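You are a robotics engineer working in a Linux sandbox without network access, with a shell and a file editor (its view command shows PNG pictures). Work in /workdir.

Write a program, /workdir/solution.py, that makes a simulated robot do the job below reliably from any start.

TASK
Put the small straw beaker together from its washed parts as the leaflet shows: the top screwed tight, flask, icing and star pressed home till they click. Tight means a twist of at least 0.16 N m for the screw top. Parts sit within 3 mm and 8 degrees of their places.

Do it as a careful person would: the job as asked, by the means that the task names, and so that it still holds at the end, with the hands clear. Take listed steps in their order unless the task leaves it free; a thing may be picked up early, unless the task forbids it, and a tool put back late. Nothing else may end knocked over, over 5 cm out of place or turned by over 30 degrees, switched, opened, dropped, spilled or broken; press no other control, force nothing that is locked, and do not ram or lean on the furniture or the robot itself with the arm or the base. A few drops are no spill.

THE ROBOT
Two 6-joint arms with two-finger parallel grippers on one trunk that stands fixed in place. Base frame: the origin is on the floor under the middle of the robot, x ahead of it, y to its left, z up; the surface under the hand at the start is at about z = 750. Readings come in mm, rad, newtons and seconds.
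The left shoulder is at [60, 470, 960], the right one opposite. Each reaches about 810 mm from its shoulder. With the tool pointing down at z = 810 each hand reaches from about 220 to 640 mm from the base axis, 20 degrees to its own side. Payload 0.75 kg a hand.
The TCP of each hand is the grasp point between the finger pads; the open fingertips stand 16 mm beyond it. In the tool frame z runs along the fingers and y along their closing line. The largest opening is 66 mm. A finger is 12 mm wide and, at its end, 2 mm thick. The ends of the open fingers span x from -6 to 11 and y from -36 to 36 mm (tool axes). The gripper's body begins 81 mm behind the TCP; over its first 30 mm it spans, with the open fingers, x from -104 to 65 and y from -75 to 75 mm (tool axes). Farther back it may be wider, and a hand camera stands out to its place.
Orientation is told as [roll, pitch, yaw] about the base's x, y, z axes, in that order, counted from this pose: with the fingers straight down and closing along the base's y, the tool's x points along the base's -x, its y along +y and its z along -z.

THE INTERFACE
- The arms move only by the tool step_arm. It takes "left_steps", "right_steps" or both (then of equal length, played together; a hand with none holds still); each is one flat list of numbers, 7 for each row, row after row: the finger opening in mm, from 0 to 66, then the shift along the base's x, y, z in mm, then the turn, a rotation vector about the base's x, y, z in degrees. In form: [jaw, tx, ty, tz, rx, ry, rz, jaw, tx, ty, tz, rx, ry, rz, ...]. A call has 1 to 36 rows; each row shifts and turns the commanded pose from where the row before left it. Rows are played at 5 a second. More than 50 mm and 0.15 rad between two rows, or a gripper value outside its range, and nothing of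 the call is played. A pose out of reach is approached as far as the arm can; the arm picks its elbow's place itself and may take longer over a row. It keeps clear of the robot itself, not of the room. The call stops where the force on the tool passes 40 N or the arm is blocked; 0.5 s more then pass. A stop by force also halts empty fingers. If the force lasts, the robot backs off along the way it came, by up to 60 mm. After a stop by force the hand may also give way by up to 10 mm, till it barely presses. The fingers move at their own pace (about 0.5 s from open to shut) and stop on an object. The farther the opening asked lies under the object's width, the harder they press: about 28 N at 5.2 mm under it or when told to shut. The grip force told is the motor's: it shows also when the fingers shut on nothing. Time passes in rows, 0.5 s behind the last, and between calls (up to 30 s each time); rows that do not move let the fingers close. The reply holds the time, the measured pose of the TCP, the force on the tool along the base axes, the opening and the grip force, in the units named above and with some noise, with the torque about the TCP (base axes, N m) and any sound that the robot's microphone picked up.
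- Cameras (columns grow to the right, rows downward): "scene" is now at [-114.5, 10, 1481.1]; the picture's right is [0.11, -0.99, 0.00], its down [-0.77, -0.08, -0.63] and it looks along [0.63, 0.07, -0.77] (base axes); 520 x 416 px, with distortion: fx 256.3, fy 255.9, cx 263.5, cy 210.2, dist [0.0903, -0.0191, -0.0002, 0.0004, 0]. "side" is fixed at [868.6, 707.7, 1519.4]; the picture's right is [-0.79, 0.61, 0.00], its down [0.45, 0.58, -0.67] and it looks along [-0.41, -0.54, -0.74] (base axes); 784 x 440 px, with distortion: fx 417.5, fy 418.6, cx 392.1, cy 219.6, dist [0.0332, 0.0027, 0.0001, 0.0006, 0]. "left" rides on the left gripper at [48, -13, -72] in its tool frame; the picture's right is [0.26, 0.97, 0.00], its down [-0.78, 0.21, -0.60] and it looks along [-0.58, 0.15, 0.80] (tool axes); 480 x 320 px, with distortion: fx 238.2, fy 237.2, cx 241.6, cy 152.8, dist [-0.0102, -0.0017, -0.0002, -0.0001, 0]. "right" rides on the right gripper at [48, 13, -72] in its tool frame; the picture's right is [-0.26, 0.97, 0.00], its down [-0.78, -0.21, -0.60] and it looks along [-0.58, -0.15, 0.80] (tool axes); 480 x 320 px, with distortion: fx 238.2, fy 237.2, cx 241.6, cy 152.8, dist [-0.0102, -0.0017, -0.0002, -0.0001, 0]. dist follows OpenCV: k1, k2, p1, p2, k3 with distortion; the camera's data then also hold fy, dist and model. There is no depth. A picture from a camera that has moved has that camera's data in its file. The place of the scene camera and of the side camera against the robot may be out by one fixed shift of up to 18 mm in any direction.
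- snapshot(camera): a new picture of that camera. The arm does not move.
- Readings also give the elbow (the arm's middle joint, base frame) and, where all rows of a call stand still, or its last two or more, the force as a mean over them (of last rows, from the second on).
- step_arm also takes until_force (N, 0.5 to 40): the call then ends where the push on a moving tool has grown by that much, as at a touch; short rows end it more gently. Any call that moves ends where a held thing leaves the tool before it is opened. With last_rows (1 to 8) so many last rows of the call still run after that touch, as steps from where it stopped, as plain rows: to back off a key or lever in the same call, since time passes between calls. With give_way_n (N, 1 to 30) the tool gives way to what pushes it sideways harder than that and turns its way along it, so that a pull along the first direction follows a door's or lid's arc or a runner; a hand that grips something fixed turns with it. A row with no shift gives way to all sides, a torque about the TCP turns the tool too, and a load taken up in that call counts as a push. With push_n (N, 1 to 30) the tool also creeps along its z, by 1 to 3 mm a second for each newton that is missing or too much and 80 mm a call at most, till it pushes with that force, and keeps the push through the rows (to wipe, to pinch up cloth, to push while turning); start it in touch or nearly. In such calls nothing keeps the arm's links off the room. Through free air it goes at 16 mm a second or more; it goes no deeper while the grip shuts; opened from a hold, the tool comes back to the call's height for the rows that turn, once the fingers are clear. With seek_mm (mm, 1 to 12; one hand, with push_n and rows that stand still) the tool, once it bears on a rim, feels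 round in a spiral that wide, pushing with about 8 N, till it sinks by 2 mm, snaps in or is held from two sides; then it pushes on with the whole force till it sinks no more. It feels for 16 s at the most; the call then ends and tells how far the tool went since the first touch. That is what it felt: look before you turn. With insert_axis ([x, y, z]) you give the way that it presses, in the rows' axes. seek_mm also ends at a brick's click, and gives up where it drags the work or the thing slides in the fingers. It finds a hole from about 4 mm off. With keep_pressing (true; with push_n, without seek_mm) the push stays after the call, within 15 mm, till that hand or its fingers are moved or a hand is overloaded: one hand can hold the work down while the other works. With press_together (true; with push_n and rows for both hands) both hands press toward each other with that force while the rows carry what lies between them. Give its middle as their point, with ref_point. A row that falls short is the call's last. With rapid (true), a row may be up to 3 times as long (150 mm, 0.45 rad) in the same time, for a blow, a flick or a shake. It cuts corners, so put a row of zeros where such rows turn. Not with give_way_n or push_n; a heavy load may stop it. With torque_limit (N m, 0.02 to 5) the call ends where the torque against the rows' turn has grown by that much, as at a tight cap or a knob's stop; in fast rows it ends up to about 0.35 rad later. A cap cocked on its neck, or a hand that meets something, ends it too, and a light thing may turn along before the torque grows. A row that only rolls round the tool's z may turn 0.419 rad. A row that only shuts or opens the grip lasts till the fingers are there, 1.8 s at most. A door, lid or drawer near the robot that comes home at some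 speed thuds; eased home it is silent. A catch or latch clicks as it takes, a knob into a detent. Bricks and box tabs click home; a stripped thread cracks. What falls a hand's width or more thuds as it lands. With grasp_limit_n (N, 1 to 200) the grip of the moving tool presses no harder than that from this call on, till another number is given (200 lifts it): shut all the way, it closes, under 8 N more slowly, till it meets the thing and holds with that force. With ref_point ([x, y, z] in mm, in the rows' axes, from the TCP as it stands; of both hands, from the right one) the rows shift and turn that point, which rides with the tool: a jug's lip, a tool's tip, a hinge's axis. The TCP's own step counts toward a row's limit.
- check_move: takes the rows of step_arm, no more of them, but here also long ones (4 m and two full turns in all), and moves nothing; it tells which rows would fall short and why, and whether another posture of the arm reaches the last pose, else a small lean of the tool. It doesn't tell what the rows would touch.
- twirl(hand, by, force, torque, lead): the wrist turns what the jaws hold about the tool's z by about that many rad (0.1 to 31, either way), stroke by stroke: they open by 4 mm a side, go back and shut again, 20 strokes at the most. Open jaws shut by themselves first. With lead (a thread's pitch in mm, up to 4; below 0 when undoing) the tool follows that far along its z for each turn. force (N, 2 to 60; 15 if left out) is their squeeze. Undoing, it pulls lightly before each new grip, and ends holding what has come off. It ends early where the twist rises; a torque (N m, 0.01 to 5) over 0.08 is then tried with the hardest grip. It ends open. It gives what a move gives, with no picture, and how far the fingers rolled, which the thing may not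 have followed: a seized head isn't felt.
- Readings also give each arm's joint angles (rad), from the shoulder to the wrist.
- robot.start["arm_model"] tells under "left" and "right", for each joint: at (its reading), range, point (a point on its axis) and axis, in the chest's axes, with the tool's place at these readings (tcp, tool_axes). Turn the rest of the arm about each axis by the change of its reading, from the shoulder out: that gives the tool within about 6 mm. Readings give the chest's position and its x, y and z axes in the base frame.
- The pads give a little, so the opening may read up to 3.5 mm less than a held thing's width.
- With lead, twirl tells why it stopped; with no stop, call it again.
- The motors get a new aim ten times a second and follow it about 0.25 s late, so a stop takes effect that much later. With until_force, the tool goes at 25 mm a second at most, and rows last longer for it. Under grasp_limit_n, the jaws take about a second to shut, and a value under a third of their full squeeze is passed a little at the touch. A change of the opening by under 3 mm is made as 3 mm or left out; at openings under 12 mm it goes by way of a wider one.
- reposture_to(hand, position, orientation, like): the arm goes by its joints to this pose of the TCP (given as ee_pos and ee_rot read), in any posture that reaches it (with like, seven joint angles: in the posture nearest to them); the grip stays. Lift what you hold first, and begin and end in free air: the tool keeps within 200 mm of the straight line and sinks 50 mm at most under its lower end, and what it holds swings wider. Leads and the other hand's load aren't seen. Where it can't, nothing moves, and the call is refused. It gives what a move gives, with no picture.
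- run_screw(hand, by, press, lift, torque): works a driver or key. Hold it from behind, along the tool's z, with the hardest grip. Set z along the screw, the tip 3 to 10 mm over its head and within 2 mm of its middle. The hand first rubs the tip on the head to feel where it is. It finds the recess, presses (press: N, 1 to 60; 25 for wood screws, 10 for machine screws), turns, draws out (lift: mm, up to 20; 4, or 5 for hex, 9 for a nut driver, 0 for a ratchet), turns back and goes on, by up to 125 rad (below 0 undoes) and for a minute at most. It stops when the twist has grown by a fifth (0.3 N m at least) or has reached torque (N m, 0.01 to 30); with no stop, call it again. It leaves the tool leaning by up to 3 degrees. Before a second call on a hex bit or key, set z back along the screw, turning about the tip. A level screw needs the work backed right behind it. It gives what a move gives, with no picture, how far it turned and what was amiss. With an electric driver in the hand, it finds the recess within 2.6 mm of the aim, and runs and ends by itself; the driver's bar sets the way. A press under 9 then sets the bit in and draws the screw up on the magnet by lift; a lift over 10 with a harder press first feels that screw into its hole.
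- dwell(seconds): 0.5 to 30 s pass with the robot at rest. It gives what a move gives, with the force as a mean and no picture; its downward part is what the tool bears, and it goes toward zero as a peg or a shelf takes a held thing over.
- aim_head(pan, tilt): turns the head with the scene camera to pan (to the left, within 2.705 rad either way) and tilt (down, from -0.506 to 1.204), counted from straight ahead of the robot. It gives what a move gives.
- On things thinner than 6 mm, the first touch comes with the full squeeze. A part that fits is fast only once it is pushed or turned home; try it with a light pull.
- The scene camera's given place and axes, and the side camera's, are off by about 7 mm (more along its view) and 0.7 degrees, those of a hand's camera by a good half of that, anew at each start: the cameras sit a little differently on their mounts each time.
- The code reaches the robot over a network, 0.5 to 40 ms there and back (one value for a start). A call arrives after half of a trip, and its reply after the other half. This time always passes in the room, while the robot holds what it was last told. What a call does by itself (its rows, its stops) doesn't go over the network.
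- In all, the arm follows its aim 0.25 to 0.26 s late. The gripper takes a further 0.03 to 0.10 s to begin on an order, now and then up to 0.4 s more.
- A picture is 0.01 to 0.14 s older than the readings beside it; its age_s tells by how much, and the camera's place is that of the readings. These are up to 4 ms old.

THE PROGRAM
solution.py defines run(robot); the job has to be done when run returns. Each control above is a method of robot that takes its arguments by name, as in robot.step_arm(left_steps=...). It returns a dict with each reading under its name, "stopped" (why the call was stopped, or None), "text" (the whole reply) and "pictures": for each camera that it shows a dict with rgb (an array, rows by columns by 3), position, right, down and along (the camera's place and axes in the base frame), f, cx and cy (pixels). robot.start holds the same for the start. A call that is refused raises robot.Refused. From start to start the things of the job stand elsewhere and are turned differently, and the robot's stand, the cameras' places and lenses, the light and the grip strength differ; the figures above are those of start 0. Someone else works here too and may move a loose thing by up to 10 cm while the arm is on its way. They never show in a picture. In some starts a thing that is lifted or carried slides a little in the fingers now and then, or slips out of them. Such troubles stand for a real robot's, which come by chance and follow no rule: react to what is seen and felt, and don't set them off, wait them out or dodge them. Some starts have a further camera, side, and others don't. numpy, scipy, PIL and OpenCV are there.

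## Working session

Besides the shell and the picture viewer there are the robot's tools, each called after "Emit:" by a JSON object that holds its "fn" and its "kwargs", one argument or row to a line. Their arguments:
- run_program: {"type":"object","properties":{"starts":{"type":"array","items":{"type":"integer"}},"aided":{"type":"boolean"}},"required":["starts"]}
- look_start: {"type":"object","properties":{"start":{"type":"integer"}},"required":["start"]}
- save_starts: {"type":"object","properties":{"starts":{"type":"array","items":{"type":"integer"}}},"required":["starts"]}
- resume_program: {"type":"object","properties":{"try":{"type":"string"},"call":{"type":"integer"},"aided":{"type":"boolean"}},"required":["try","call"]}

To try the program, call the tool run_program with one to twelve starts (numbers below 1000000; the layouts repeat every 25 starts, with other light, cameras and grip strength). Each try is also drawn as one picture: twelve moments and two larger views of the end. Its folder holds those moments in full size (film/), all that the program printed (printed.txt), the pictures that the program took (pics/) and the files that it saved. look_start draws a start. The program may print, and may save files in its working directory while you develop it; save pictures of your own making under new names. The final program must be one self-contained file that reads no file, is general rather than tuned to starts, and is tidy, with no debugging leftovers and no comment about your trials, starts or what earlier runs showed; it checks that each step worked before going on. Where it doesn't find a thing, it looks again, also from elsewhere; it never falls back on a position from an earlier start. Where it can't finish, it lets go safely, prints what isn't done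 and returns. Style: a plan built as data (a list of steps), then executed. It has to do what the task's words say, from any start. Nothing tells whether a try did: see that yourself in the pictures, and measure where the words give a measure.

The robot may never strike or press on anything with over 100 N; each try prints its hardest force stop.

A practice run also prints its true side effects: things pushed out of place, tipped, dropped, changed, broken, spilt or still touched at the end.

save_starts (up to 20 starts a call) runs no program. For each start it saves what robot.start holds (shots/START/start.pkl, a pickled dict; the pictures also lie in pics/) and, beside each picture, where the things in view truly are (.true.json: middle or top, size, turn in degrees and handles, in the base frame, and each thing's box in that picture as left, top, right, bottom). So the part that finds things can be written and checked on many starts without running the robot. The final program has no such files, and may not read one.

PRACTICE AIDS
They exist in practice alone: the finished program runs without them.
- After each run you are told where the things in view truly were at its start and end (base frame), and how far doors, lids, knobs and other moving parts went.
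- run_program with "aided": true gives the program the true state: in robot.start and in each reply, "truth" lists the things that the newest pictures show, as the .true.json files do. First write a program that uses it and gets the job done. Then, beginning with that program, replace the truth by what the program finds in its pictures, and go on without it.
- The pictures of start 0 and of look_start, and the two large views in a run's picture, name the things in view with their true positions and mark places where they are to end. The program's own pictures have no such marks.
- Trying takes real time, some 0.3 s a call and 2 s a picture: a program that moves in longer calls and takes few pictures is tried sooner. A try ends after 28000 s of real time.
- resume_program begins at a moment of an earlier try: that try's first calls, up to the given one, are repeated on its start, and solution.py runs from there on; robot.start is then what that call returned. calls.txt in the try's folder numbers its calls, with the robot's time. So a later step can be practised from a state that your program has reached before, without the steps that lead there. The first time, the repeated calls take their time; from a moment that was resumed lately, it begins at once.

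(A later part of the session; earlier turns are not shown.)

```bash
cd /workdir; cat src/a_geom.py src/b_parts.py
```

```text
"""Puts the small straw beaker together from its washed parts, as the leaflet shows.

Both hand cameras survey the table. Fitting models of the parts to these pictures finds the parts
and calibrates the arms. Each part is then picked, measured in the hand, lined up over the beaker
by sight, set down by feel and checked. Lengths are in mm, angles in rad.
"""
import contextlib
import itertools
from dataclasses import dataclass, replace

import cv2
import numpy as np
from scipy.spatial import cKDTree
from scipy.spatial.transform import Rotation

# ---------------------------------------------------------------- geometry and kinematics

TABLE = 750.0
X, Y, Z = np.eye(3)
DEG = np.pi / 180
HANDS = ("left", "right")
OTHER = {"left": "right", "right": "left"}
SIDE = {"left": 1, "right": -1}
SHOULDER = {hand: np.array([60.0, 470.0 * SIDE[hand], 960.0]) for hand in HANDS}
UPPER_ARM, FOREARM, HAND_LENGTH = np.array([59.55, 0.0, 300.0]), 300.0, 199.8
JOINT_LOW = np.array([-3.054, -1.815, 0.035, -3.054, -1.832, -3.054])
JOINT_HIGH = np.array([3.054, 1.221, 3.106, 3.054, 2.199, 3.054])
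TOOL_DOWN = np.diag([-1.0, 1.0, -1.0])
OPEN = 66.0


def unit(v):
    return np.asarray(v, float) / np.linalg.norm(v)


def turn(rotvec):
    return cv2.Rodrigues(np.asarray(rotvec, float))[0]


def rotvec_of(rotation):
    return Rotation.from_matrix(rotation).as_rotvec()


def wrap(angle, period=2 * np.pi):
    return (angle + period / 2) % period - period / 2


def heading(v):
    return np.arctan2(v[1], v[0])


def angle_between(a, b):
    return np.arccos(np.clip(np.dot(unit(a), unit(b)), -1, 1))


def swing(a, b):
    """The smallest rotation that takes direction a to direction b."""
    axis = np.cross(a, b)
    return turn(axis / (np.linalg.norm(axis) + 1e-12) * angle_between(a, b))


def frame(position=(0, 0, 0), rotation=np.eye(3)):
    pose = np.eye(4)
    pose[:3, :3], pose[:3, 3] = rotation, position
    return pose


def inverse(pose):
    return np.linalg.inv(pose)


def shifted(pose, shift):
    return frame(pose[:3, 3] + shift, pose[:3, :3])


def apply(pose, points):
    return np.asarray(points, float) @ pose[:3, :3].T + pose[:3, 3]


def twist_between(a, b):
    """The rotation vector that turns pose a as pose b is turned."""
    return rotvec_of(b[:3, :3] @ a[:3, :3].T)


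def tool_rotation(yaw, lean=0.0):
    """Fingers down and closing level, their tips leaning toward the heading yaw."""
    return turn(yaw * Z) @ turn(-lean * Y) @ TOOL_DOWN


def forward(hand, q):
    """The tool's pose, the elbow and the wrist at the joint angles q."""
    spin = -SIDE[hand] * Z
    rotation = turn(q[0] * spin) @ turn(q[1] * Y)
    elbow = SHOULDER[hand] + rotation @ UPPER_ARM
    rotation = rotation @ turn(q[2] * Y)
    wrist = elbow + FOREARM * rotation[:, 2]
    rotation = rotation @ turn(q[3] * spin) @ turn(q[4] * Y) @ turn(q[5] * spin)
    return frame(wrist + HAND_LENGTH * rotation[:, 2], rotation), elbow, wrist


def joints_for(hand, pose):
    """Joint angles for a tool pose with the elbow up; None where the wrist is out of reach."""
    wrist = pose[:3, 3] - HAND_LENGTH * pose[:3, 2] - SHOULDER[hand]
    length, crook = np.linalg.norm(UPPER_ARM), np.arctan2(UPPER_ARM[0], UPPER_ARM[2])
    cosine = (wrist @ wrist - length ** 2 - FOREARM ** 2) / (2 * length * FOREARM)
    if abs(cosine) >= 1:
        return None
    bend, waist = np.arccos(cosine), heading(wrist)
    shoulder = (np.arctan2(np.hypot(*wrist[:2]), wrist[2]) - crook
                - np.arctan2(FOREARM * np.sin(bend), length + FOREARM * cosine))
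    rest = (turn(waist * Z) @ turn((shoulder + bend + crook) * Y)).T @ pose[:3, :3]
    sign = -SIDE[hand]
    return np.array([sign * waist, shoulder, bend + crook, sign * heading(rest[:, 2]),
                     np.arccos(np.clip(rest[2, 2], -1, 1)), sign * np.arctan2(rest[2, 1], -rest[2, 0])])


# ---------------------------------------------------------------- meshes


def skin(rings, closed=False):
    """Triangles over a row of vertex rings; the ends are capped unless the row closes on itself."""
    rings = np.asarray(rings, float)
    count, size = rings.shape[:2]
    vertices, faces = rings.reshape(-1, 3), []
    for i, j in itertools.product(range(count - 1 + closed), range(size)):
        a, b = i * size + j, i * size + (j + 1) % size
        c, d = (i + 1) % count * size + (j + 1) % size, (i + 1) % count * size + j
        faces += [(a, b, c), (a, c, d)]
    if not closed:
        last, centre = (count - 1) * size, len(vertices)
        vertices = np.vstack([vertices, rings[0].mean(0), rings[-1].mean(0)])
        for j in range(size):
            faces += [(centre, (j + 1) % size, j), (centre + 1, last + j, last + (j + 1) % size)]
    faces = np.array(faces)
    return vertices, faces if np.linalg.det(vertices[faces]).sum() > 0 else faces[:, ::-1]


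def lathe(profile, hollow=True, at=(0, 0), sides=40):
    """A turned body from (radius, height) points; a hollow one's profile is its wall's section."""
    angles = np.arange(sides) * 2 * np.pi / sides
    return skin([np.c_[at[0] + r * np.cos(angles), at[1] + r * np.sin(angles), np.full(sides, z)]
                 for r, z in profile], hollow)


def ring(inner, outer, low, high, at=(0, 0)):
    return lathe([(inner, low), (outer, low), (outer, high), (inner, high)], at=at)


def box(low, high):
    corners = [(low[0], low[1]), (high[0], low[1]), (high[0], high[1]), (low[0], high[1])]
    return skin([[(x, y, z) for x, y in corners] for z in (low[2], high[2])])


def tube(path, radius):
    """A round bar along (x, z) points."""
    path = np.array([(x, 0.0, z) for x, z in path])
    angles = np.arange(12)[:, None] * np.pi / 6
    return skin([point + radius * (np.cos(angles) * Y + np.sin(angles) * np.cross(unit(along), Y))
                 for point, along in zip(path, np.gradient(path, axis=0))])


class Mesh:
    """Closed pieces of triangles, with each edge's two faces."""

    def __init__(self, *pieces):
        starts = np.cumsum([0] + [len(vertices) for vertices, _ in pieces])
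        self.vertices = np.vstack([vertices for vertices, _ in pieces])
        self.faces = np.vstack([faces + start for (_, faces), start in zip(pieces, starts)])
        corners = self.vertices[self.faces]
        normals = np.cross(corners[:, 1] - corners[:, 0], corners[:, 2] - corners[:, 0])
        self.areas = np.linalg.norm(normals, axis=1) / 2
        self.normals = normals / (2 * self.areas[:, None] + 1e-12)
        self.middles = corners.mean(1)
        pairs = np.sort(np.stack([self.faces, np.roll(self.faces, -1, 1)], 2).reshape(-1, 2), 1)
        order = np.lexsort(pairs.T)
        self.edges, self.sides = pairs[order[::2]], order.reshape(-1, 2) // 3
        self.sharp = (self.normals[self.sides[:, 0]] * self.normals[self.sides[:, 1]]).sum(1) < 0.6
        self.centre = (self.vertices.min(0) + self.vertices.max(0)) / 2
        self.radius = np.linalg.norm(self.vertices - self.centre, axis=1).max()

    def facing(self, eye):
        return ((eye - self.middles) * self.normals).sum(1) > 0

    def cloud(self, spacing):
        """Points all over the surface, about that far apart."""
        random = np.random.default_rng(0)
        count = int(8 * self.areas.sum() / spacing ** 2)
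        faces = random.choice(len(self.faces), count, p=self.areas / self.areas.sum())
        points = (random.dirichlet([1, 1, 1], count)[:, :, None] * self.vertices[self.faces[faces]]).sum(1)
        points = np.vstack([self.vertices, points])
        return points[np.unique(np.round(points / spacing), axis=0, return_index=True)[1]]


# ---------------------------------------------------------------- the things of the job


@dataclass
class Grip:
    """Where the fingers meet a part: at a height, aside along its x and across along its y, with their tips depth beyond.

    They close across its axis, from any of the spins round it and leans from it (in degrees), unless canted about its y.
    closing moves the point along the closing line, to take a wall; corner moves it across the fingertip.
    """
    height: float
    width: float
    depth: float
    squeeze: float
    spins: tuple = tuple(range(0, 360, 10))
    aside: float = 0.0
    across: float = 0.0
    closing: float = 0.0
    leans: tuple = tuple(range(-170, 181, 10))
    corner: float = 0.0
    cant: float = 0.0
    cost: float = 0.0

    @property
    def pad(self):
        return np.array([FINGER_MIDDLE + self.corner, 0, FINGER_TIP - self.depth])


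@dataclass
class Part:
    """A thing's shape about its own axis, z, and how it looks, lies and may be held.

    grips are good for fitting it, shifting ones only for moving it about on the table, ends for swinging it
    round its axis, and the crown for pressing it down.
    """
    name: str
    mesh: Mesh
    colour: complex = None
    stands_out: callable = None
    rests: tuple = (0,)
    grips: tuple = ()
    shifting: tuple = ()
    ends: tuple = ()
    crown: Grip = None
    symmetry: float = 0.0
    clear: bool = False
    soft: bool = False
    rim: tuple = None
    trusted: callable = lambda points: np.ones(len(points), bool)

    def __post_init__(self):
        self.cloud = self.mesh.cloud(max(2.0, self.mesh.radius / 30))
        self.sparse = self.mesh.cloud(max(5.0, self.mesh.radius / 9))


def chroma(rgb):
    """Hue and saturation as one complex number."""
    red, green, blue = np.moveaxis(np.asarray(rgb, np.float32), -1, 0)
    light = (red + green + blue) / 3 + 15
    return (red - (green + blue) / 2) / light + 0.866j * (green - blue) / light


def brightness(rgb):
    return np.log(rgb.sum(-1) + 30)


def darkness(rgb):
    return -brightness(rgb)


def blueness(rgb):
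    return 2.5 * (np.log(rgb[..., 2] + 15) - np.log(rgb[..., 0] + 15))


def finger_mesh(side):
    sections = [(17.8, -1.6, 8.4, 0, 1.5), (-32, -19.1, 18.2, 4.6, 23.3), (-44, -29, 29, 5, 28), (-58, -29, 29, 5, 28)]
    return Mesh(skin([[(back, side * inner, z), (front, side * inner, z), (front, side * outer, z),
                       (back, side * outer, z)] for z, back, front, inner, outer in sections]))


def collar_mesh():
    handle = np.array([(30, 1), (49.5, -0.3), (56.2, -6.5), (61.8, -26), (61.4, -32.2), (54.8, -46.8), (50.5, -56)])
    return Mesh(ring(21.5, 28, 0, 4.8), tube(handle, 4.2), tube(handle * [-1, 1], 4.2))


def icing_mesh():
    angles = np.arange(40) * np.pi / 20
    profile = [(4, 0, 0), (24.4, 0, 0.6), (26.2, 1.9, 0.6), (26.2, 9, 0.6), (21.7, 14.8, 0.4), (10, 17, 0), (4, 17.5, 0)]
    return Mesh(skin([np.c_[(r + wave * np.cos(8 * angles))[:, None] * np.c_[np.cos(angles), np.sin(angles)],
                            np.full(40, z)] for r, z, wave in profile], closed=True))


def star_mesh():
    angles, radii = np.arange(10) * np.pi / 5, np.tile([20, 12.1], 5)
    faces = [np.c_[radii * np.sin(angles), np.full(10, y), 37.5 + radii * np.cos(angles)] for y in (-5.3, 5.3)]
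    return Mesh(skin(faces), ring(4.2, 7.5, 0, 26.6))


def board_mesh():
    return Mesh(box((-130, -75, 0), (130, 75, 8)), ring(4.5, 8, 7, 55, (95, 45)),
                box((-101, -64, 7), (-89, -16, 22)), lathe([(15, 21), (15, 26.5)], False, (-95, -40)),
                box((-41, -46, 7), (36, -34, 22)), lathe([(8, 21), (8, 26.5)], False, (-25, -40)),
                lathe([(23, 7), (23, 76), (20, 76), (20, 82)], False, (-35, 35)),
                lathe([(3, 7), (3, 28)], False, (95, -40), 12))


def leaflet_mesh():
    return Mesh(skin([[(x, 0, 0), (x, 147, 265), (x, 149, 264), (x, 2, 0)] for x in (-210, 210)]))


def crown(height, opening, spins=Grip.spins):
    """Fingertips that far apart, just over a face at that height that they can press on."""
    return Grip(height + 3, opening, 0, 0, spins, leans=(0, 10, 20, 30))


FINE = tuple(range(-175, 181, 5))
ALONG, ACROSS, NEARLY_ACROSS = (90, 270), (0, 180), (0, 15, 30, 150, 165, 180, 195, 210, 330, 345)
PARTS = {part.name: part for part in [
    Part("boot", Mesh(lathe([(28, 0), (32, 0), (36, 35.3), (28, 35.3)])), stands_out=brightness,
         grips=[Grip(28, 8, 6, 10, closing=31.5)], soft=True, rim=(32, 35.3)),
    Part("flask", Mesh(lathe([(25.8, 0), (25.8, 107.5), (20.3, 108.6), (20.3, 133), (17.5, 133), (17.5, 113)], False)),
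         stands_out=blueness, rests=(90, 0), grips=[Grip(75, 52, 12, 40), Grip(92, 52, 12, 40, cost=1)],
         shifting=[Grip(height, 52, 12, 40, cost=1) for height in (20, 50)], crown=crown(133, 36.5), clear=True),
    Part("band", Mesh(ring(27, 30, 0, 31.6)), chroma((170, 150, 25)), rests=(0, 90),
         grips=[Grip(29, 3, 3, 20, closing=28.5)], crown=crown(31.6, 55)),
    Part("collar", collar_mesh(), chroma((215, 115, 160)), rests=(0, 68, 180), symmetry=np.pi,
         grips=[Grip(2.4, 56, 5, 15, NEARLY_ACROSS), Grip(2.4, 56, 5, 20, (45, 60, 120, 135, 225, 240, 300, 315), cost=1)],
         shifting=[Grip(height, 8.4, depth, 25, spins, side * aside, cost=5 - depth / 2) for side in (-1, 1) for depth in (6, 3)
                   for height, aside, spins in ((-29, 61.6, range(0, 360, 20)), (0.2, 42, ACROSS))],
         ends=[Grip(height, 8.4, 10, 6, spins, side * aside, cost=cost) for side in (-1, 1)
               for height, aside, spins, cost in ((-6.5, 56.2, ACROSS, 0), (-29, 61.6, ACROSS, 0),
                                                  (-29, 61.6, NEARLY_ACROSS, 2))],
         crown=crown(4.8, 47, NEARLY_ACROSS)),
    Part("sieve", Mesh(lathe([(14.6, 0), (16.1, 2.8), (16.1, 95.8), (20.4, 95.8), (20.4, 97.6), (16.3, 97.6),
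                              (16.3, 101), (14.4, 101), (14.4, 80)], False)),
         chroma((190, 45, 40)), rests=(0, 87, 180), grips=[Grip(96.7, 41, 3, 12)], crown=crown(97.6, 35)),
    Part("seal", Mesh(ring(16.9, 20.4, 0, 4.8)), chroma((45, 100, 185)),
         grips=[Grip(8.2, 3.5, 0, 200, spins, closing=19.3, leans=(30,), corner=4.1, cost=cost)
                for spins, cost in (((-8, 0, 8, 172, 180, 188), 0), (Grip.spins, 6))]),
    Part("top", Mesh(lathe([(22, 0), (27.1, 0), (27.1, 27.4), (8.8, 27.4), (8.8, 39), (4, 39), (4, 24), (22, 24)])),
         chroma((135, 75, 42)), rests=(0, 90, 155), grips=[Grip(17, 54, 8, 20)]),
    Part("straw", Mesh(lathe([(3.5, 0), (3.5, 106.5), (7.3, 106.5), (7.3, 109.7), (3.5, 109.7), (3.5, 139)],
                             False, sides=20)),
         chroma((180, 100, 22)), rests=(88,), crown=crown(109.7, 10), soft=True,
         grips=[Grip(126, 7, 5, 8), Grip(126, 7, 2, 8, cost=1), Grip(126, 7, 0, 8, cost=3)]),
    Part("loop", Mesh(ring(10, 15, 0, 4.2), ring(11, 15, 0, 4.2, (48, 0)), box((12, -5, 0.01), (35.5, 5, 4.19))),
         chroma((135, 90, 190)), symmetry=2 * np.pi, crown=crown(4.2, 23, ACROSS), soft=True,
         grips=[Grip(2.1, 30, 4, 10, ACROSS, aside=48), Grip(2.6, 30, 1.4, 10, ACROSS, aside=48, cost=2)],
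         ends=[Grip(2.1, 30, 8, 5, NEARLY_ACROSS, aside=48)]),
    Part("icing", icing_mesh(), chroma((110, 190, 175)), rests=(0, 180), symmetry=np.pi / 4,
         grips=[Grip(5.5, 52, 3.5, 40), Grip(6.2, 52, 2.4, 40, cost=1), Grip(6.6, 52, 1.2, 40, cost=3)], crown=crown(17.2, 16)),
    Part("star", star_mesh(), chroma((215, 115, 160)), rests=(93,), symmetry=np.pi,
         grips=[Grip(42, 40, depth, 40, ALONG, cost=(3 - depth) / 2) for depth in (3, 1.5, 0)], crown=crown(55.6, 19, ALONG),
         shifting=[Grip(height, width, depth, 20, ALONG, leans=FINE, cant=cant, cost=2.5 - depth / 2 + dearer)
                   for height, width, cants, dearer in ((38, 40, range(-40, 41, 10), 0), (38, 40, (-57, -50, 50, 57), 1),
                                                        (11, 15, [0], 0), (29, 58, range(70, 111, 10), 1))
                   for cant in cants for depth in (2.5, 0)]),
    Part("board", board_mesh(), stands_out=brightness, symmetry=2 * np.pi, shifting=[Grip(62, 46, 12, 40, aside=-35, across=35)]),
    Part("leaflet", leaflet_mesh(), stands_out=brightness, symmetry=2 * np.pi),
]}
BOARD_HALF, BOARD_THICKNESS = np.array([130, 75]), 8
ON_BOARD = {"seal": frame((-95, -40, 22)), "loop": frame((-25, -40, 22)), "straw": frame((95, 45, 8))}

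FINGER_TIP, FINGER_MIDDLE = 17.8, 3.4
HAND_BOXES = np.array([[(-37, -75, -125), (37, 75, -81)], [(30, -35, -115), (65, 35, -78)],
                       [(-105, -35, -190), (0, 35, -86)], [(-35, -40, -235), (35, 40, -111)]], float)
HAND_PIECES = {side: Part("finger", finger_mesh(side), stands_out=darkness, trusted=lambda points: points[:, 2] > -20)
               for side in (-1, 1)}
HAND_PIECES[0] = Part("gripper", Mesh(*(box(*corners) for corners in HAND_BOXES)))
```

```bash
cd /workdir; cat src/e_motion.py src/f_grasp.py
```

```text
# ---------------------------------------------------------------- moving the arms

JOINT_STIFFNESS = np.array([60, 350, 300, 15, 55, 15]) * 1000.0
JOINT_PLAY = np.array([7, 20, 12, 4, 2, 8]) / 1000.0
JOINT_SAG = np.array([0, 15, 10, 0, 0, 0]) / 1000.0
LEAST_SLACK = np.array([0.1, 0.05, 0.1, 0.1, 0.1, 0.1])
LINK_RADIUS = 45.0
PLATFORM_EDGE, PLATFORM_TOP = 186.0, 837.0
PARKED = {hand: joints_for(hand, frame((270, 440 * SIDE[hand], 1020), tool_rotation(-0.3 * SIDE[hand], 0.2))) for hand in HANDS}


class Setback(Exception):
    """Something did not go as planned; the step is taken again from a fresh look."""


class Slip(Setback):
    """What the fingers held has left them."""

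    def __init__(self, message, arm):
        super().__init__(message)
        self.arm = arm


class Shortfall(Setback):
    """The arm did not get to where it was told to go."""


def strain(joints):
    """How awkward a posture is: next to a limit, stretched out, or with the wrist nearly straight."""
    if joints is None:
        return np.inf
    slack = np.minimum(joints - JOINT_LOW, JOINT_HIGH - joints)
    slack[1], slack[2], slack[4] = min(slack[1], joints[1] + 0.9), min(slack[2], joints[2] - 0.4), min(slack[4], joints[4] - 0.1)
    if (slack < LEAST_SLACK).any():
        return np.inf
    return 0.03 * (slack ** -2.0).sum() + 0.15 * joints[3] ** 2 + 0.03 * joints[5] ** 2


def way_in(tool):
    """The direction in which a hand comes to its grasp: along its own axis, but steeper if that leans little."""
    return unit(tool[:3, 2] * [1, 1, 1.6])


def backed_off(tool, distance):
    return shifted(tool, -distance * way_in(tool))


def finger_distance(points, opening):
    """About how far points in the tool's frame are from the fingers."""
    x, y, z = points.T
    back, side = FINGER_TIP - z, np.abs(y) - opening / 2
    beyond = np.array([np.maximum(-back, back - 98),
                       np.maximum(-side, np.maximum(0.92 * (side - 1.8 - 0.44 * back), side - 28)),
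                       np.maximum(np.maximum(0.94 * (-2.5 - 0.36 * back - x), 0.97 * (x - 9 - 0.24 * back)), np.abs(x) - 29)])
    return np.linalg.norm(np.maximum(beyond, 0), axis=0) + np.minimum(beyond.max(0), 0)


def box_distance(points):
    beyond = np.abs(points[:, None] - HAND_BOXES.mean(1)) - np.diff(HAND_BOXES, axis=1)[:, 0] / 2
    return (np.linalg.norm(np.maximum(beyond, 0), axis=2) + np.minimum(beyond.max(2), 0)).min(1)


def link_distance(points, start, end):
    along = np.clip((points - start) @ (end - start) / ((end - start) @ (end - start)), 0, 1)
    return np.linalg.norm(points - start - along[:, None] * (end - start), axis=1) - LINK_RADIUS


def hand_corners(opening):
    tips = [(x, y * (opening / 2 + 1.8), FINGER_TIP) for x in (-2.5, 9) for y in (-1, 1)]
    knuckles = [(x, y * (opening / 2 + 28), -44) for x in (-29, 29) for y in (-1, 1)]
    return np.vstack([tips, knuckles, HAND_PIECES[0].mesh.vertices])


def platform_gap(points):
    return np.maximum(points[:, 2] - PLATFORM_TOP, points[:, 0] - PLATFORM_EDGE).min()


def headroom(points):
    """How high the lowest of the points is over the table or the robot's platform."""
    return min(points[:, 2].min() - TABLE, platform_gap(points))


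class Room:
    """Points of everything that an arm has to keep clear of."""
    CELL, FAR = 24.0, 40.0

    def __init__(self, clouds):
        self.points = np.vstack([*clouds, (0, 0, -1000)])
        cells, self.cell_of = np.unique(np.round(self.points / self.CELL), axis=0, return_inverse=True)
        self.cells, self.tree = cells * self.CELL, cKDTree(self.points)

    def gap(self, arm, joints, opening, load=None):
        """The least distance of the hand, the forearm and a load in the tool's frame from the points."""
        tool, elbow, wrist = arm.links(joints)

        def distance(points):
            local = apply(inverse(tool), points)
            bulky = np.minimum(box_distance(local), link_distance(points, elbow, wrist))
            return np.minimum(finger_distance(local, opening), bulky - np.clip(0.65 * bulky, 0, 6))

        rough = distance(self.cells)
        near = self.points[(rough < min(rough.min() + self.CELL, self.FAR) + self.CELL)[self.cell_of.ravel()]]
        gap = min(distance(near).min(initial=self.FAR), headroom(apply(tool, hand_corners(opening))))
        if load is not None:
            carried = apply(tool, load)
            gap = min(gap, headroom(carried), self.tree.query(carried, distance_upper_bound=self.FAR)[0].min())
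        return gap

    def hides(self, eye, point, spare):
        """Whether something stands between the eye and the last stretch before the point."""
        ray = point + np.arange(spare, np.linalg.norm(eye - point), 6)[:, None] * unit(eye - point)
        return self.tree.query(ray, distance_upper_bound=10)[0].min(initial=10) < 10 or headroom(ray) < 25


class Arm:
    """One arm: its calibration, what it was last told, and what it holds."""

    def __init__(self, rig, hand):
        self.rig, self.hand = rig, hand
        self.calibration = Calibration(hand)
        self.aim, self.slack, self.jaw = self.joints, np.zeros(6), OPEN
        self.way, self.drag = np.zeros(3), 0.0
        self.held = self.hold = None
        self.steadying = self.astray = False

    @property
    def posture(self):
        reading, hand = self.rig.reading, self.hand
        rotation = Rotation.from_euler("xyz", reading[f"{hand}_ee_rot"]).as_matrix() @ TOOL_DOWN
        return Posture(frame(reading[f"{hand}_ee_pos"], rotation), np.delete(reading[f"{hand}_joint angles"], 2),
                       reading[f"{hand}_width"])

    @property
    def joints(self):
        posture = self.posture
        exact = joints_for(self.hand, posture.pose)
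        return exact if exact is not None and np.abs(exact - posture.joints).max() < 0.03 else posture.joints

    @property
    def pose(self):
        return self.calibration.tool(self.posture)

    @property
    def force(self):
        return np.array(self.rig.reading[f"{self.hand}_ft_force"])

    @property
    def held_pose(self):
        return self.pose @ self.held.pose

    @property
    def load(self):
        return None if self.held is None else apply(self.held.pose, self.held.part.sparse)

    def links(self, joints):
        tool, elbow, wrist = forward(self.hand, joints + self.calibration.zeros())
        base = self.calibration.base()
        return base @ tool, apply(base, elbow), apply(base, wrist)

    def solve(self, pose):
        joints = joints_for(self.hand, inverse(self.calibration.base()) @ pose)
        return None if joints is None else joints - self.calibration.zeros()

    def cloud(self, joints=None):
        """Points of the hand, its load and the forearm, as the other arm has to respect them."""
        tool, elbow, wrist = self.links(self.joints if joints is None else joints)
        pieces = [HAND_PIECES[side].sparse + side * self.posture.width / 2 * Y for side in (-1, 0, 1)]
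        pieces += [] if self.held is None else [self.load]
        girth = LINK_RADIUS * np.vstack([np.eye(3), -np.eye(3)])
        return np.vstack([apply(tool, np.vstack(pieces)), *(np.linspace(elbow, wrist, 12) + out for out in girth)])

    def follow(self, postures, pace=40.0, rest=0, **options):
        """Moves by the joints through the postures, at most pace mm a row."""
        before, poses = self.aim, [forward(self.hand, self.aim)[0]]
        for start, end in zip([self.aim, *postures], postures):
            probes = [forward(self.hand, joints)[0] for joints in np.linspace(start, end, 9)]
            need = max(max(np.linalg.norm((b - a)[:3, 3]) / pace, np.linalg.norm(twist_between(a, b)) / 0.14)
                       for a, b in zip(probes, probes[1:]))
            count = int(max(8 * need, np.abs(end - start).max() / 0.16)) + 1
            poses += [forward(self.hand, joints)[0] for joints in np.linspace(start, end, count + 1)[1:]]
            self.aim, self.slack = end, np.clip(self.slack + end - start, -JOINT_PLAY / 2, JOINT_PLAY / 2)
        poses += poses[-1:] * rest
        rows = [[self.jaw, *(b - a)[:3, 3], *twist_between(a, b) / DEG] for a, b in zip(poses, poses[1:])]
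        for first in range(0, len(rows), 36):
            steps = {f"{self.hand}_steps": np.ravel(rows[first:first + 36]).tolist()}
            reply = self.rig.call("step_arm", **steps, **options)
            if reply is None or "out of reach" in reply["text"]:
                self.aim, self.astray = before if len(rows) == 1 else self.joints - JOINT_SAG, True
                raise Shortfall(f"the {self.hand} arm fell short")
            if reply["stopped"]:
                self.aim = self.joints
                message = f"the {self.hand} arm was stopped: {reply['stopped']}"
                raise Slip(message, self) if "left the tool" in message else Setback(message)
        if np.abs(self.joints - self.aim).max() > 0.25:
            self.aim, self.astray = self.joints - JOINT_SAG, True
            raise Shortfall(f"the {self.hand} arm is not where it was sent")

    def settle(self):
        """Tells the arm outright the pose that it stands in, so that later rows count from a known one."""
        joints = self.joints
        pose = forward(self.hand, joints - JOINT_SAG)[0]
        self.astray = not self.rig.call(
            "reposture_to", hand=self.hand, position=pose[:3, 3].tolist(), like=np.insert(joints, 2, 0).tolist(),
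            orientation=Rotation.from_matrix(pose[:3, :3] @ TOOL_DOWN).as_euler("xyz").tolist())
        self.aim = self.aim if self.astray else joints - JOINT_SAG

    def set_jaw(self, opening, squeeze=200):
        self.jaw = float(opening)
        self.follow([], rest=3, grasp_limit_n=squeeze)

    def nudge(self, point, shift, twist=np.zeros(3), push=np.zeros(3)):
        """Shifts the aim, turns it about a point of the tool and adds a push there, taking up the joints' play."""
        aim = self.links(self.aim)[0]
        rotation = turn(twist) @ aim[:3, :3]
        joints = self.solve(frame(apply(aim, point) + shift - rotation @ point, rotation))
        if joints is None or np.abs(joints - self.aim).max() > 0.6:
            raise Setback(f"the {self.hand} arm is at the end of its reach")
        levers = [apply(self.links(self.aim + 1e-4 * joint)[0], point) - apply(aim, point) for joint in np.eye(6)]
        change = joints - self.aim + 1e4 * np.dot(levers, push) / JOINT_STIFFNESS
        play = (np.sign(change) * JOINT_PLAY / 2 - self.slack) * np.minimum(np.abs(change) / 0.002, 1)
        self.follow([self.aim + change + play], pace=20)

    def miss(self, goal, point, way):
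        """How far the point still has to go along the way, how far it is off that line, and the turn to make."""
        pose = self.pose
        miss = apply(goal, point) - apply(pose, point)
        twist = twist_between(pose, goal)
        return miss @ way, miss - (miss @ way) * way, twist * (np.linalg.norm(twist) > 0.7 * DEG)

    def glide(self, goal, way, point=np.zeros(3), within=1.5, pace=20.0, feel=7.0):
        """Steers a point of the tool along a line to the goal; gives the distance left if it met something.

        That is where the push has grown by feel over the drag of the joints, as last felt going this way.
        """
        if way @ self.way < 0.95:
            self.way, self.drag = way, -self.force @ way + 8
        stalled = False
        for _ in range(60):
            ahead, aside, twist = self.miss(goal, point, way)
            off = np.linalg.norm(aside)
            note(f"   glide ahead {ahead:.1f} off {np.round(aside, 1)} twist {np.linalg.norm(twist) / DEG:.1f} push {-self.force @ way:.1f}")  #dbg
            if ahead < 0.7 and off < within:
                break
            step = np.clip(0.7 * (ahead - 1), 1.0, pace)
            if stalled:
                self.nudge(point, step * way)
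            else:
                step *= ahead >= 0.7 and off < within + 0.25 * ahead
                self.nudge(point, 0.7 * aside + step * way, 0.5 * twist)
            left, push = self.miss(goal, point, way)[0], -self.force @ way
            stalled = step > 0 and left > 0.7 and ahead - left < 0.3 * step
            freely = ahead - left > max(0.7 * step, 0.8)
            if push > self.drag + feel * (1 + freely):
                self.nudge(point, -0.5 * step * way)
                note(f"   met at {left:.1f} push {push:.1f} free {self.drag:.1f}")  #dbg
                return max(left, 0.1)
            if freely:
                self.drag = min(push, self.drag + 1)
        return 0.0

    def press(self, goal, point, force):
        """Pushes a point of the tool straight down, ever harder, till a click, a slip past the goal or that force."""
        start, added = self.force[2], 0
        while added < 2 * force and self.force[2] < min(start + force, 33) and not self.rig.clicks:
            ahead, aside, twist = self.miss(goal, point, -Z)
            if ahead < -5:
                break
            try:
                self.nudge(point, 0.5 * aside, 0.4 * twist, -3 * Z)
            except Shortfall:
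                return
            added += 3
            note(f"   press {added} left {self.miss(goal, point, -Z)[0]:.1f} off {np.round(aside, 1)} force {self.force}")  #dbg
        self.nudge(point, np.zeros(3), push=np.clip(self.force[2] - start, 0, added) * Z)

    def roll(self, angle, pitch=0.0):
        """Rolls the hand clockwise, following a thread of that pitch down; gives the twist against it, in N m."""
        joints = self.solve(shifted(self.links(self.aim)[0], -pitch * angle / (2 * np.pi) * Z))
        self.follow([joints - SIDE[self.hand] * angle * np.eye(6)[5]])
        return self.rig.reading[f"{self.hand}_wrist_torque"][2]

    def back_away(self):
        """Draws the fingers out the way that they would come in."""
        tool = self.pose
        self.glide(backed_off(tool, 22), -way_in(tool), np.array([FINGER_MIDDLE, 0, FINGER_TIP]), within=4, pace=8, feel=20)
        joints = self.solve(backed_off(tool, 60))
        self.follow([self.raised(self.aim, 30) if strain(joints) == np.inf else joints - JOINT_SAG], pace=15, rest=1)

    def raised(self, joints, height):
        """A posture with the tool higher, and nearer to the shoulder if need be."""
        pose = self.links(joints)[0]
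        inward = unit((SHOULDER[self.hand] - pose[:3, 3]) * [1, 1, 0])
        for pull in (0, 0.3, 0.7):
            higher = self.solve(shifted(pose, height * (Z + pull * inward)))
            if strain(higher) < np.inf and np.abs(higher - joints).max() < 1.2:
                return higher
        return joints - height / 500 * np.eye(6)[1]

    def route(self, goal, room):
        """Postures that lead to the goal clear of the room, and well above the table between the ends."""
        ends, load, opening = [self.joints, goal], self.load, self.posture.width
        extent = hand_corners(opening) if load is None else np.vstack([hand_corners(opening), load])
        tools = [self.links(joints)[0] for joints in ends]
        gaps = np.array([room.gap(self, joints, opening, load) for joints in ends])
        heights = np.array([headroom(apply(tool, extent)) for tool in tools])

        def clear(start, end):
            count = int(np.abs(end - start) @ [30, 30, 25, 10, 12, 6]) + 2
            for share in np.random.default_rng(0).permutation(np.linspace(0, 1, count)):
                joints = start + share * (end - start)
                tool = self.links(joints)[0]
                away = np.array([(tool - near)[:3, 3] for near in tools])
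                floor = min(100, *(heights - 6 + 0.5 * np.linalg.norm(away[:, :2], axis=1)))
                margin = min(22, *(gaps - 3 + 0.12 * np.linalg.norm(away, axis=1)))
                if headroom(apply(tool, extent)) < floor or room.gap(self, joints, opening, load) < margin:
                    return False
            return True

        if clear(*ends):
            return [goal]
        random, trees = np.random.default_rng(0), [[[end]] for end in ends]
        for attempt in range(500):
            mine, theirs, scale = trees[attempt % 2], trees[1 - attempt % 2], min(attempt / 40, 1)
            path = mine[int(len(mine) * random.random() ** 2)]
            stop = self.raised(path[-1], random.uniform(40 - 40 * scale, 110))
            stop = stop + scale * (random.uniform(0, 0.5) * (PARKED[self.hand] - stop) * (random.random(6) < 0.6)
                                   + random.normal(size=6) * [0.08, 0.06, 0.1, 0.1, 0.1, 0.2])
            if strain(stop) < np.inf and clear(path[-1], stop):
                mine.append([*path, stop])
                for rest in sorted(theirs, key=lambda rest: np.abs(rest[-1] - stop).sum())[:2]:
                    if clear(stop, rest[-1]):
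                        return shortened([*path, stop, *rest[::-1]][::1 - attempt % 2 * 2], clear)
        return None


def shortened(path, clear):
    """The stops after the path's start, without those that can be passed by."""
    if len(path) == 1:
        return []
    farthest = next(k for k in range(len(path) - 1, 0, -1) if k == 1 or clear(path[0], path[k]))
    return [path[farthest], *shortened(path[farthest:], clear)]


class Rig:
    """The robot, its latest readings and what it has heard."""

    def __init__(self, robot):
        self.robot, self.reading, self.clicks = robot, robot.start, 0
        self.arms = {hand: Arm(self, hand) for hand in HANDS}
        for hand, arm in self.arms.items():
            view = self.view(hand, robot.start)
            arm.calibration.told_mount = inverse(arm.posture.pose) @ view.told
            calibrate_mount(view)

    def call(self, control, **arguments):
        """The reply to a control; None if it was refused."""
        try:
            self.reading = getattr(self.robot, control)(**arguments)
        except self.robot.Refused as refusal:
            print(f"{control} was refused: {refusal}")
            note(f"REFUSED {control}: {refusal}")  #dbg
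            return None
        self.listen(self.reading)
        log_reply(self.reading, self, arguments)  #dbg
        return self.reading

    def listen(self, reply):
        sounds = [line for line in reply["text"].splitlines() if line.startswith("heard")]
        self.clicks += any("click" in sound or "snap" in sound for sound in sounds)

    def view(self, hand, reply=None):
        reply = reply or self.robot.snapshot(camera=hand)
        self.listen(reply)
        log_view(self, hand, reply)  #dbg
        return View(hand, reply["pictures"][hand], {name: arm.posture for name, arm in self.arms.items()},
                    {name: arm.calibration for name, arm in self.arms.items()})


# ---------------------------------------------------------------- choosing grasps and viewpoints


@dataclass
class Hold:
    """A way to hold a part: its pose in the tool's frame."""
    grip: Grip
    pose: np.ndarray
    lean: float = 0.0
    spin: float = 0.0


@dataclass
class Move:
    """A grasp, and the pose that the part is to be set down in; stopovers are given if that is not yet its place."""
    cost: float
    part: Part
    arm: Arm
    hold: Hold
    opening: float
    place: np.ndarray
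    stopovers: list = None


def holds_of(grips):
    for grip in grips:
        for lean, spin in itertools.product(grip.leans, grip.spins):
            rotation = turn(grip.cant * DEG * Y) @ tool_rotation(spin * DEG, lean * DEG)
            contact = [grip.aside, grip.across, grip.height] + grip.closing * rotation[:, 1]
            tool = frame(contact - rotation @ grip.pad, rotation)
            yield Hold(grip, inverse(tool), lean, spin)


def best_opening(arm, joints, width, room, extras=(8, 14, 24)):
    """The opening round a part of that width that leaves the most room, and that room."""
    openings = sorted({min(OPEN, width + extra) for extra in extras}, reverse=True)
    gaps = [room.gap(arm, joints, opening) for opening in openings]
    best = int(np.argmax(np.round(gaps)))
    return openings[best], gaps[best]


def best_place(arm, part, hold, places, rise, room, margin=0.8):
    """The cost and the pose of the place that suits the hold best, coming down from rise above it."""
    options, across = [], heading(hold.pose[1, :2])
    for cost, place in places:
        lying = not part.symmetry and abs(place[2, 2]) < 0.99
        for spin in (-across, np.pi - across) if lying else (0,):
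            tool = place @ frame(rotation=turn(spin * Z)) @ inverse(hold.pose)
            low, high = arm.solve(tool), arm.solve(shifted(tool, (rise + 15) * Z))
            if max(strain(low), strain(high)) < np.inf and np.abs(high - low).max() < 1.0:
                cramped = (max(28 - platform_gap(apply(tool, HAND_PIECES[0].mesh.vertices)), 0) / 10) ** 2
                options.append((cost + cramped + max(strain(low), strain(high)), tool @ hold.pose, low, high))
    load = apply(hold.pose, part.sparse)
    for cost, place, low, high in sorted(options, key=lambda option: option[0]):
        opening = hold.grip.width + (0 if hold.grip.closing else 4)
        if (min(room.gap(arm, joints, opening) for joints in (low, (low + high) / 2)) > margin
                and room.gap(arm, high, opening, load) > 6):
            return cost, place
    return np.inf, None


def placer(part, places, rise, others):
    """best_place for a given arm and hold, worked out once; holds that differ by a round part's spin count as one."""
    room, known = Room(others), {}

    def placing(arm, hold):
        key = (arm.hand, id(hold.grip), hold.lean, hold.spin * bool(part.symmetry))
        if key not in known:
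            known[key] = best_place(arm, part, hold, places, rise, room)
        return known[key]

    return placing


def best_grasp(arms, body, grips, others, placing=lambda arm, hold: (0, None), upright=1):
    """The best way to take hold of the body, counting in what placing it will cost; None if there is none.

    upright is how much it matters that the fingers lie along the part's axis.
    """
    options = []
    for hold in holds_of(grips):
        tool = body.pose @ inverse(hold.pose)
        if tool[2, 2] < 0.05 and abs(tool[2, 1]) < 0.55:
            for arm in arms:
                joints = arm.solve(tool)
                leaning = upright * ((hold.lean / 40) ** 2 + (hold.lean < 0) * 0.5) + (1 - upright) * 3 * (1 + tool[2, 2])
                options.append((hold.grip.cost + leaning + strain(joints) + 12 * tool[2, 1] ** 2, arm, hold, tool, joints))
    own = apply(body.pose, body.part.cloud)
    room, whole = Room(others), Room([*others, own])
    best = Move(np.inf, body.part, None, None, 0, None)
    for cost, arm, hold, tool, joints in sorted(options, key=lambda option: option[0]):
        if cost >= best.cost:
            break
        if strain(arm.solve(backed_off(tool, 60))) == np.inf or whole.gap(arm, joints, hold.grip.width + 6) < 0.3:
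            continue
        further, place = placing(arm, hold)
        if cost + further >= best.cost:
            continue
        opening, gap = best_opening(arm, joints, hold.grip.width, whole)
        above = [arm.solve(backed_off(tool, distance)) for distance in (12, 30, 60)]
        gap = min(gap, room.gap(arm, joints, hold.grip.width) + 1, *(whole.gap(arm, each, opening) for each in above))
        if gap >= 0.5 and cost + further + 4 / gap < best.cost:
            best = Move(cost + further + 4 / gap, body.part, arm, hold, opening, place)
    return best if best.arm else None


def vantages(arm, point, room, elevation, distances):
    """For each heading the best posture from which the arm's camera sees the point: (cost, heading, joints)."""
    camera, found = arm.calibration.mount()[:3, 3], []
    for yaw in np.arange(-180, 180, 15) * DEG:
        options = []
        for ray, slope, distance in itertools.product((18, 28, 38), (-8, 0, 10, 20), distances):
            rotation = tool_rotation(yaw, (90 - elevation - slope - ray) * DEG)
            eye = point - distance * rotation @ [-np.sin(ray * DEG), 0, np.cos(ray * DEG)]
            joints = arm.solve(frame(eye - rotation @ (camera * [1, 0, 1]), rotation))
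            options.append((strain(joints) + distance / 50 + (slope / 14) ** 2 + (ray == 18), joints, eye))
        for cost, joints, eye in sorted(options, key=lambda option: option[0]):
            if cost < np.inf and room.gap(arm, joints, OPEN) > 24 and not room.hides(eye, point, 48):
                found.append((cost, yaw, joints))
                break
    return found


def two_vantages(arm, point, room, elevation, distances):
    """Two postures that see the point from different sides, the nearer one first; none if it is hidden."""
    pairs = [(a[0] + b[0] + 3 / (np.sin(a[1] - b[1]) ** 2 + 0.01), a[2], b[2])
             for a, b in itertools.combinations_with_replacement(vantages(arm, point, room, elevation, distances), 2)]
    return sorted(min(pairs, key=lambda pair: pair[0], default=[])[1:], key=lambda joints: np.abs(joints - arm.joints).sum())
```

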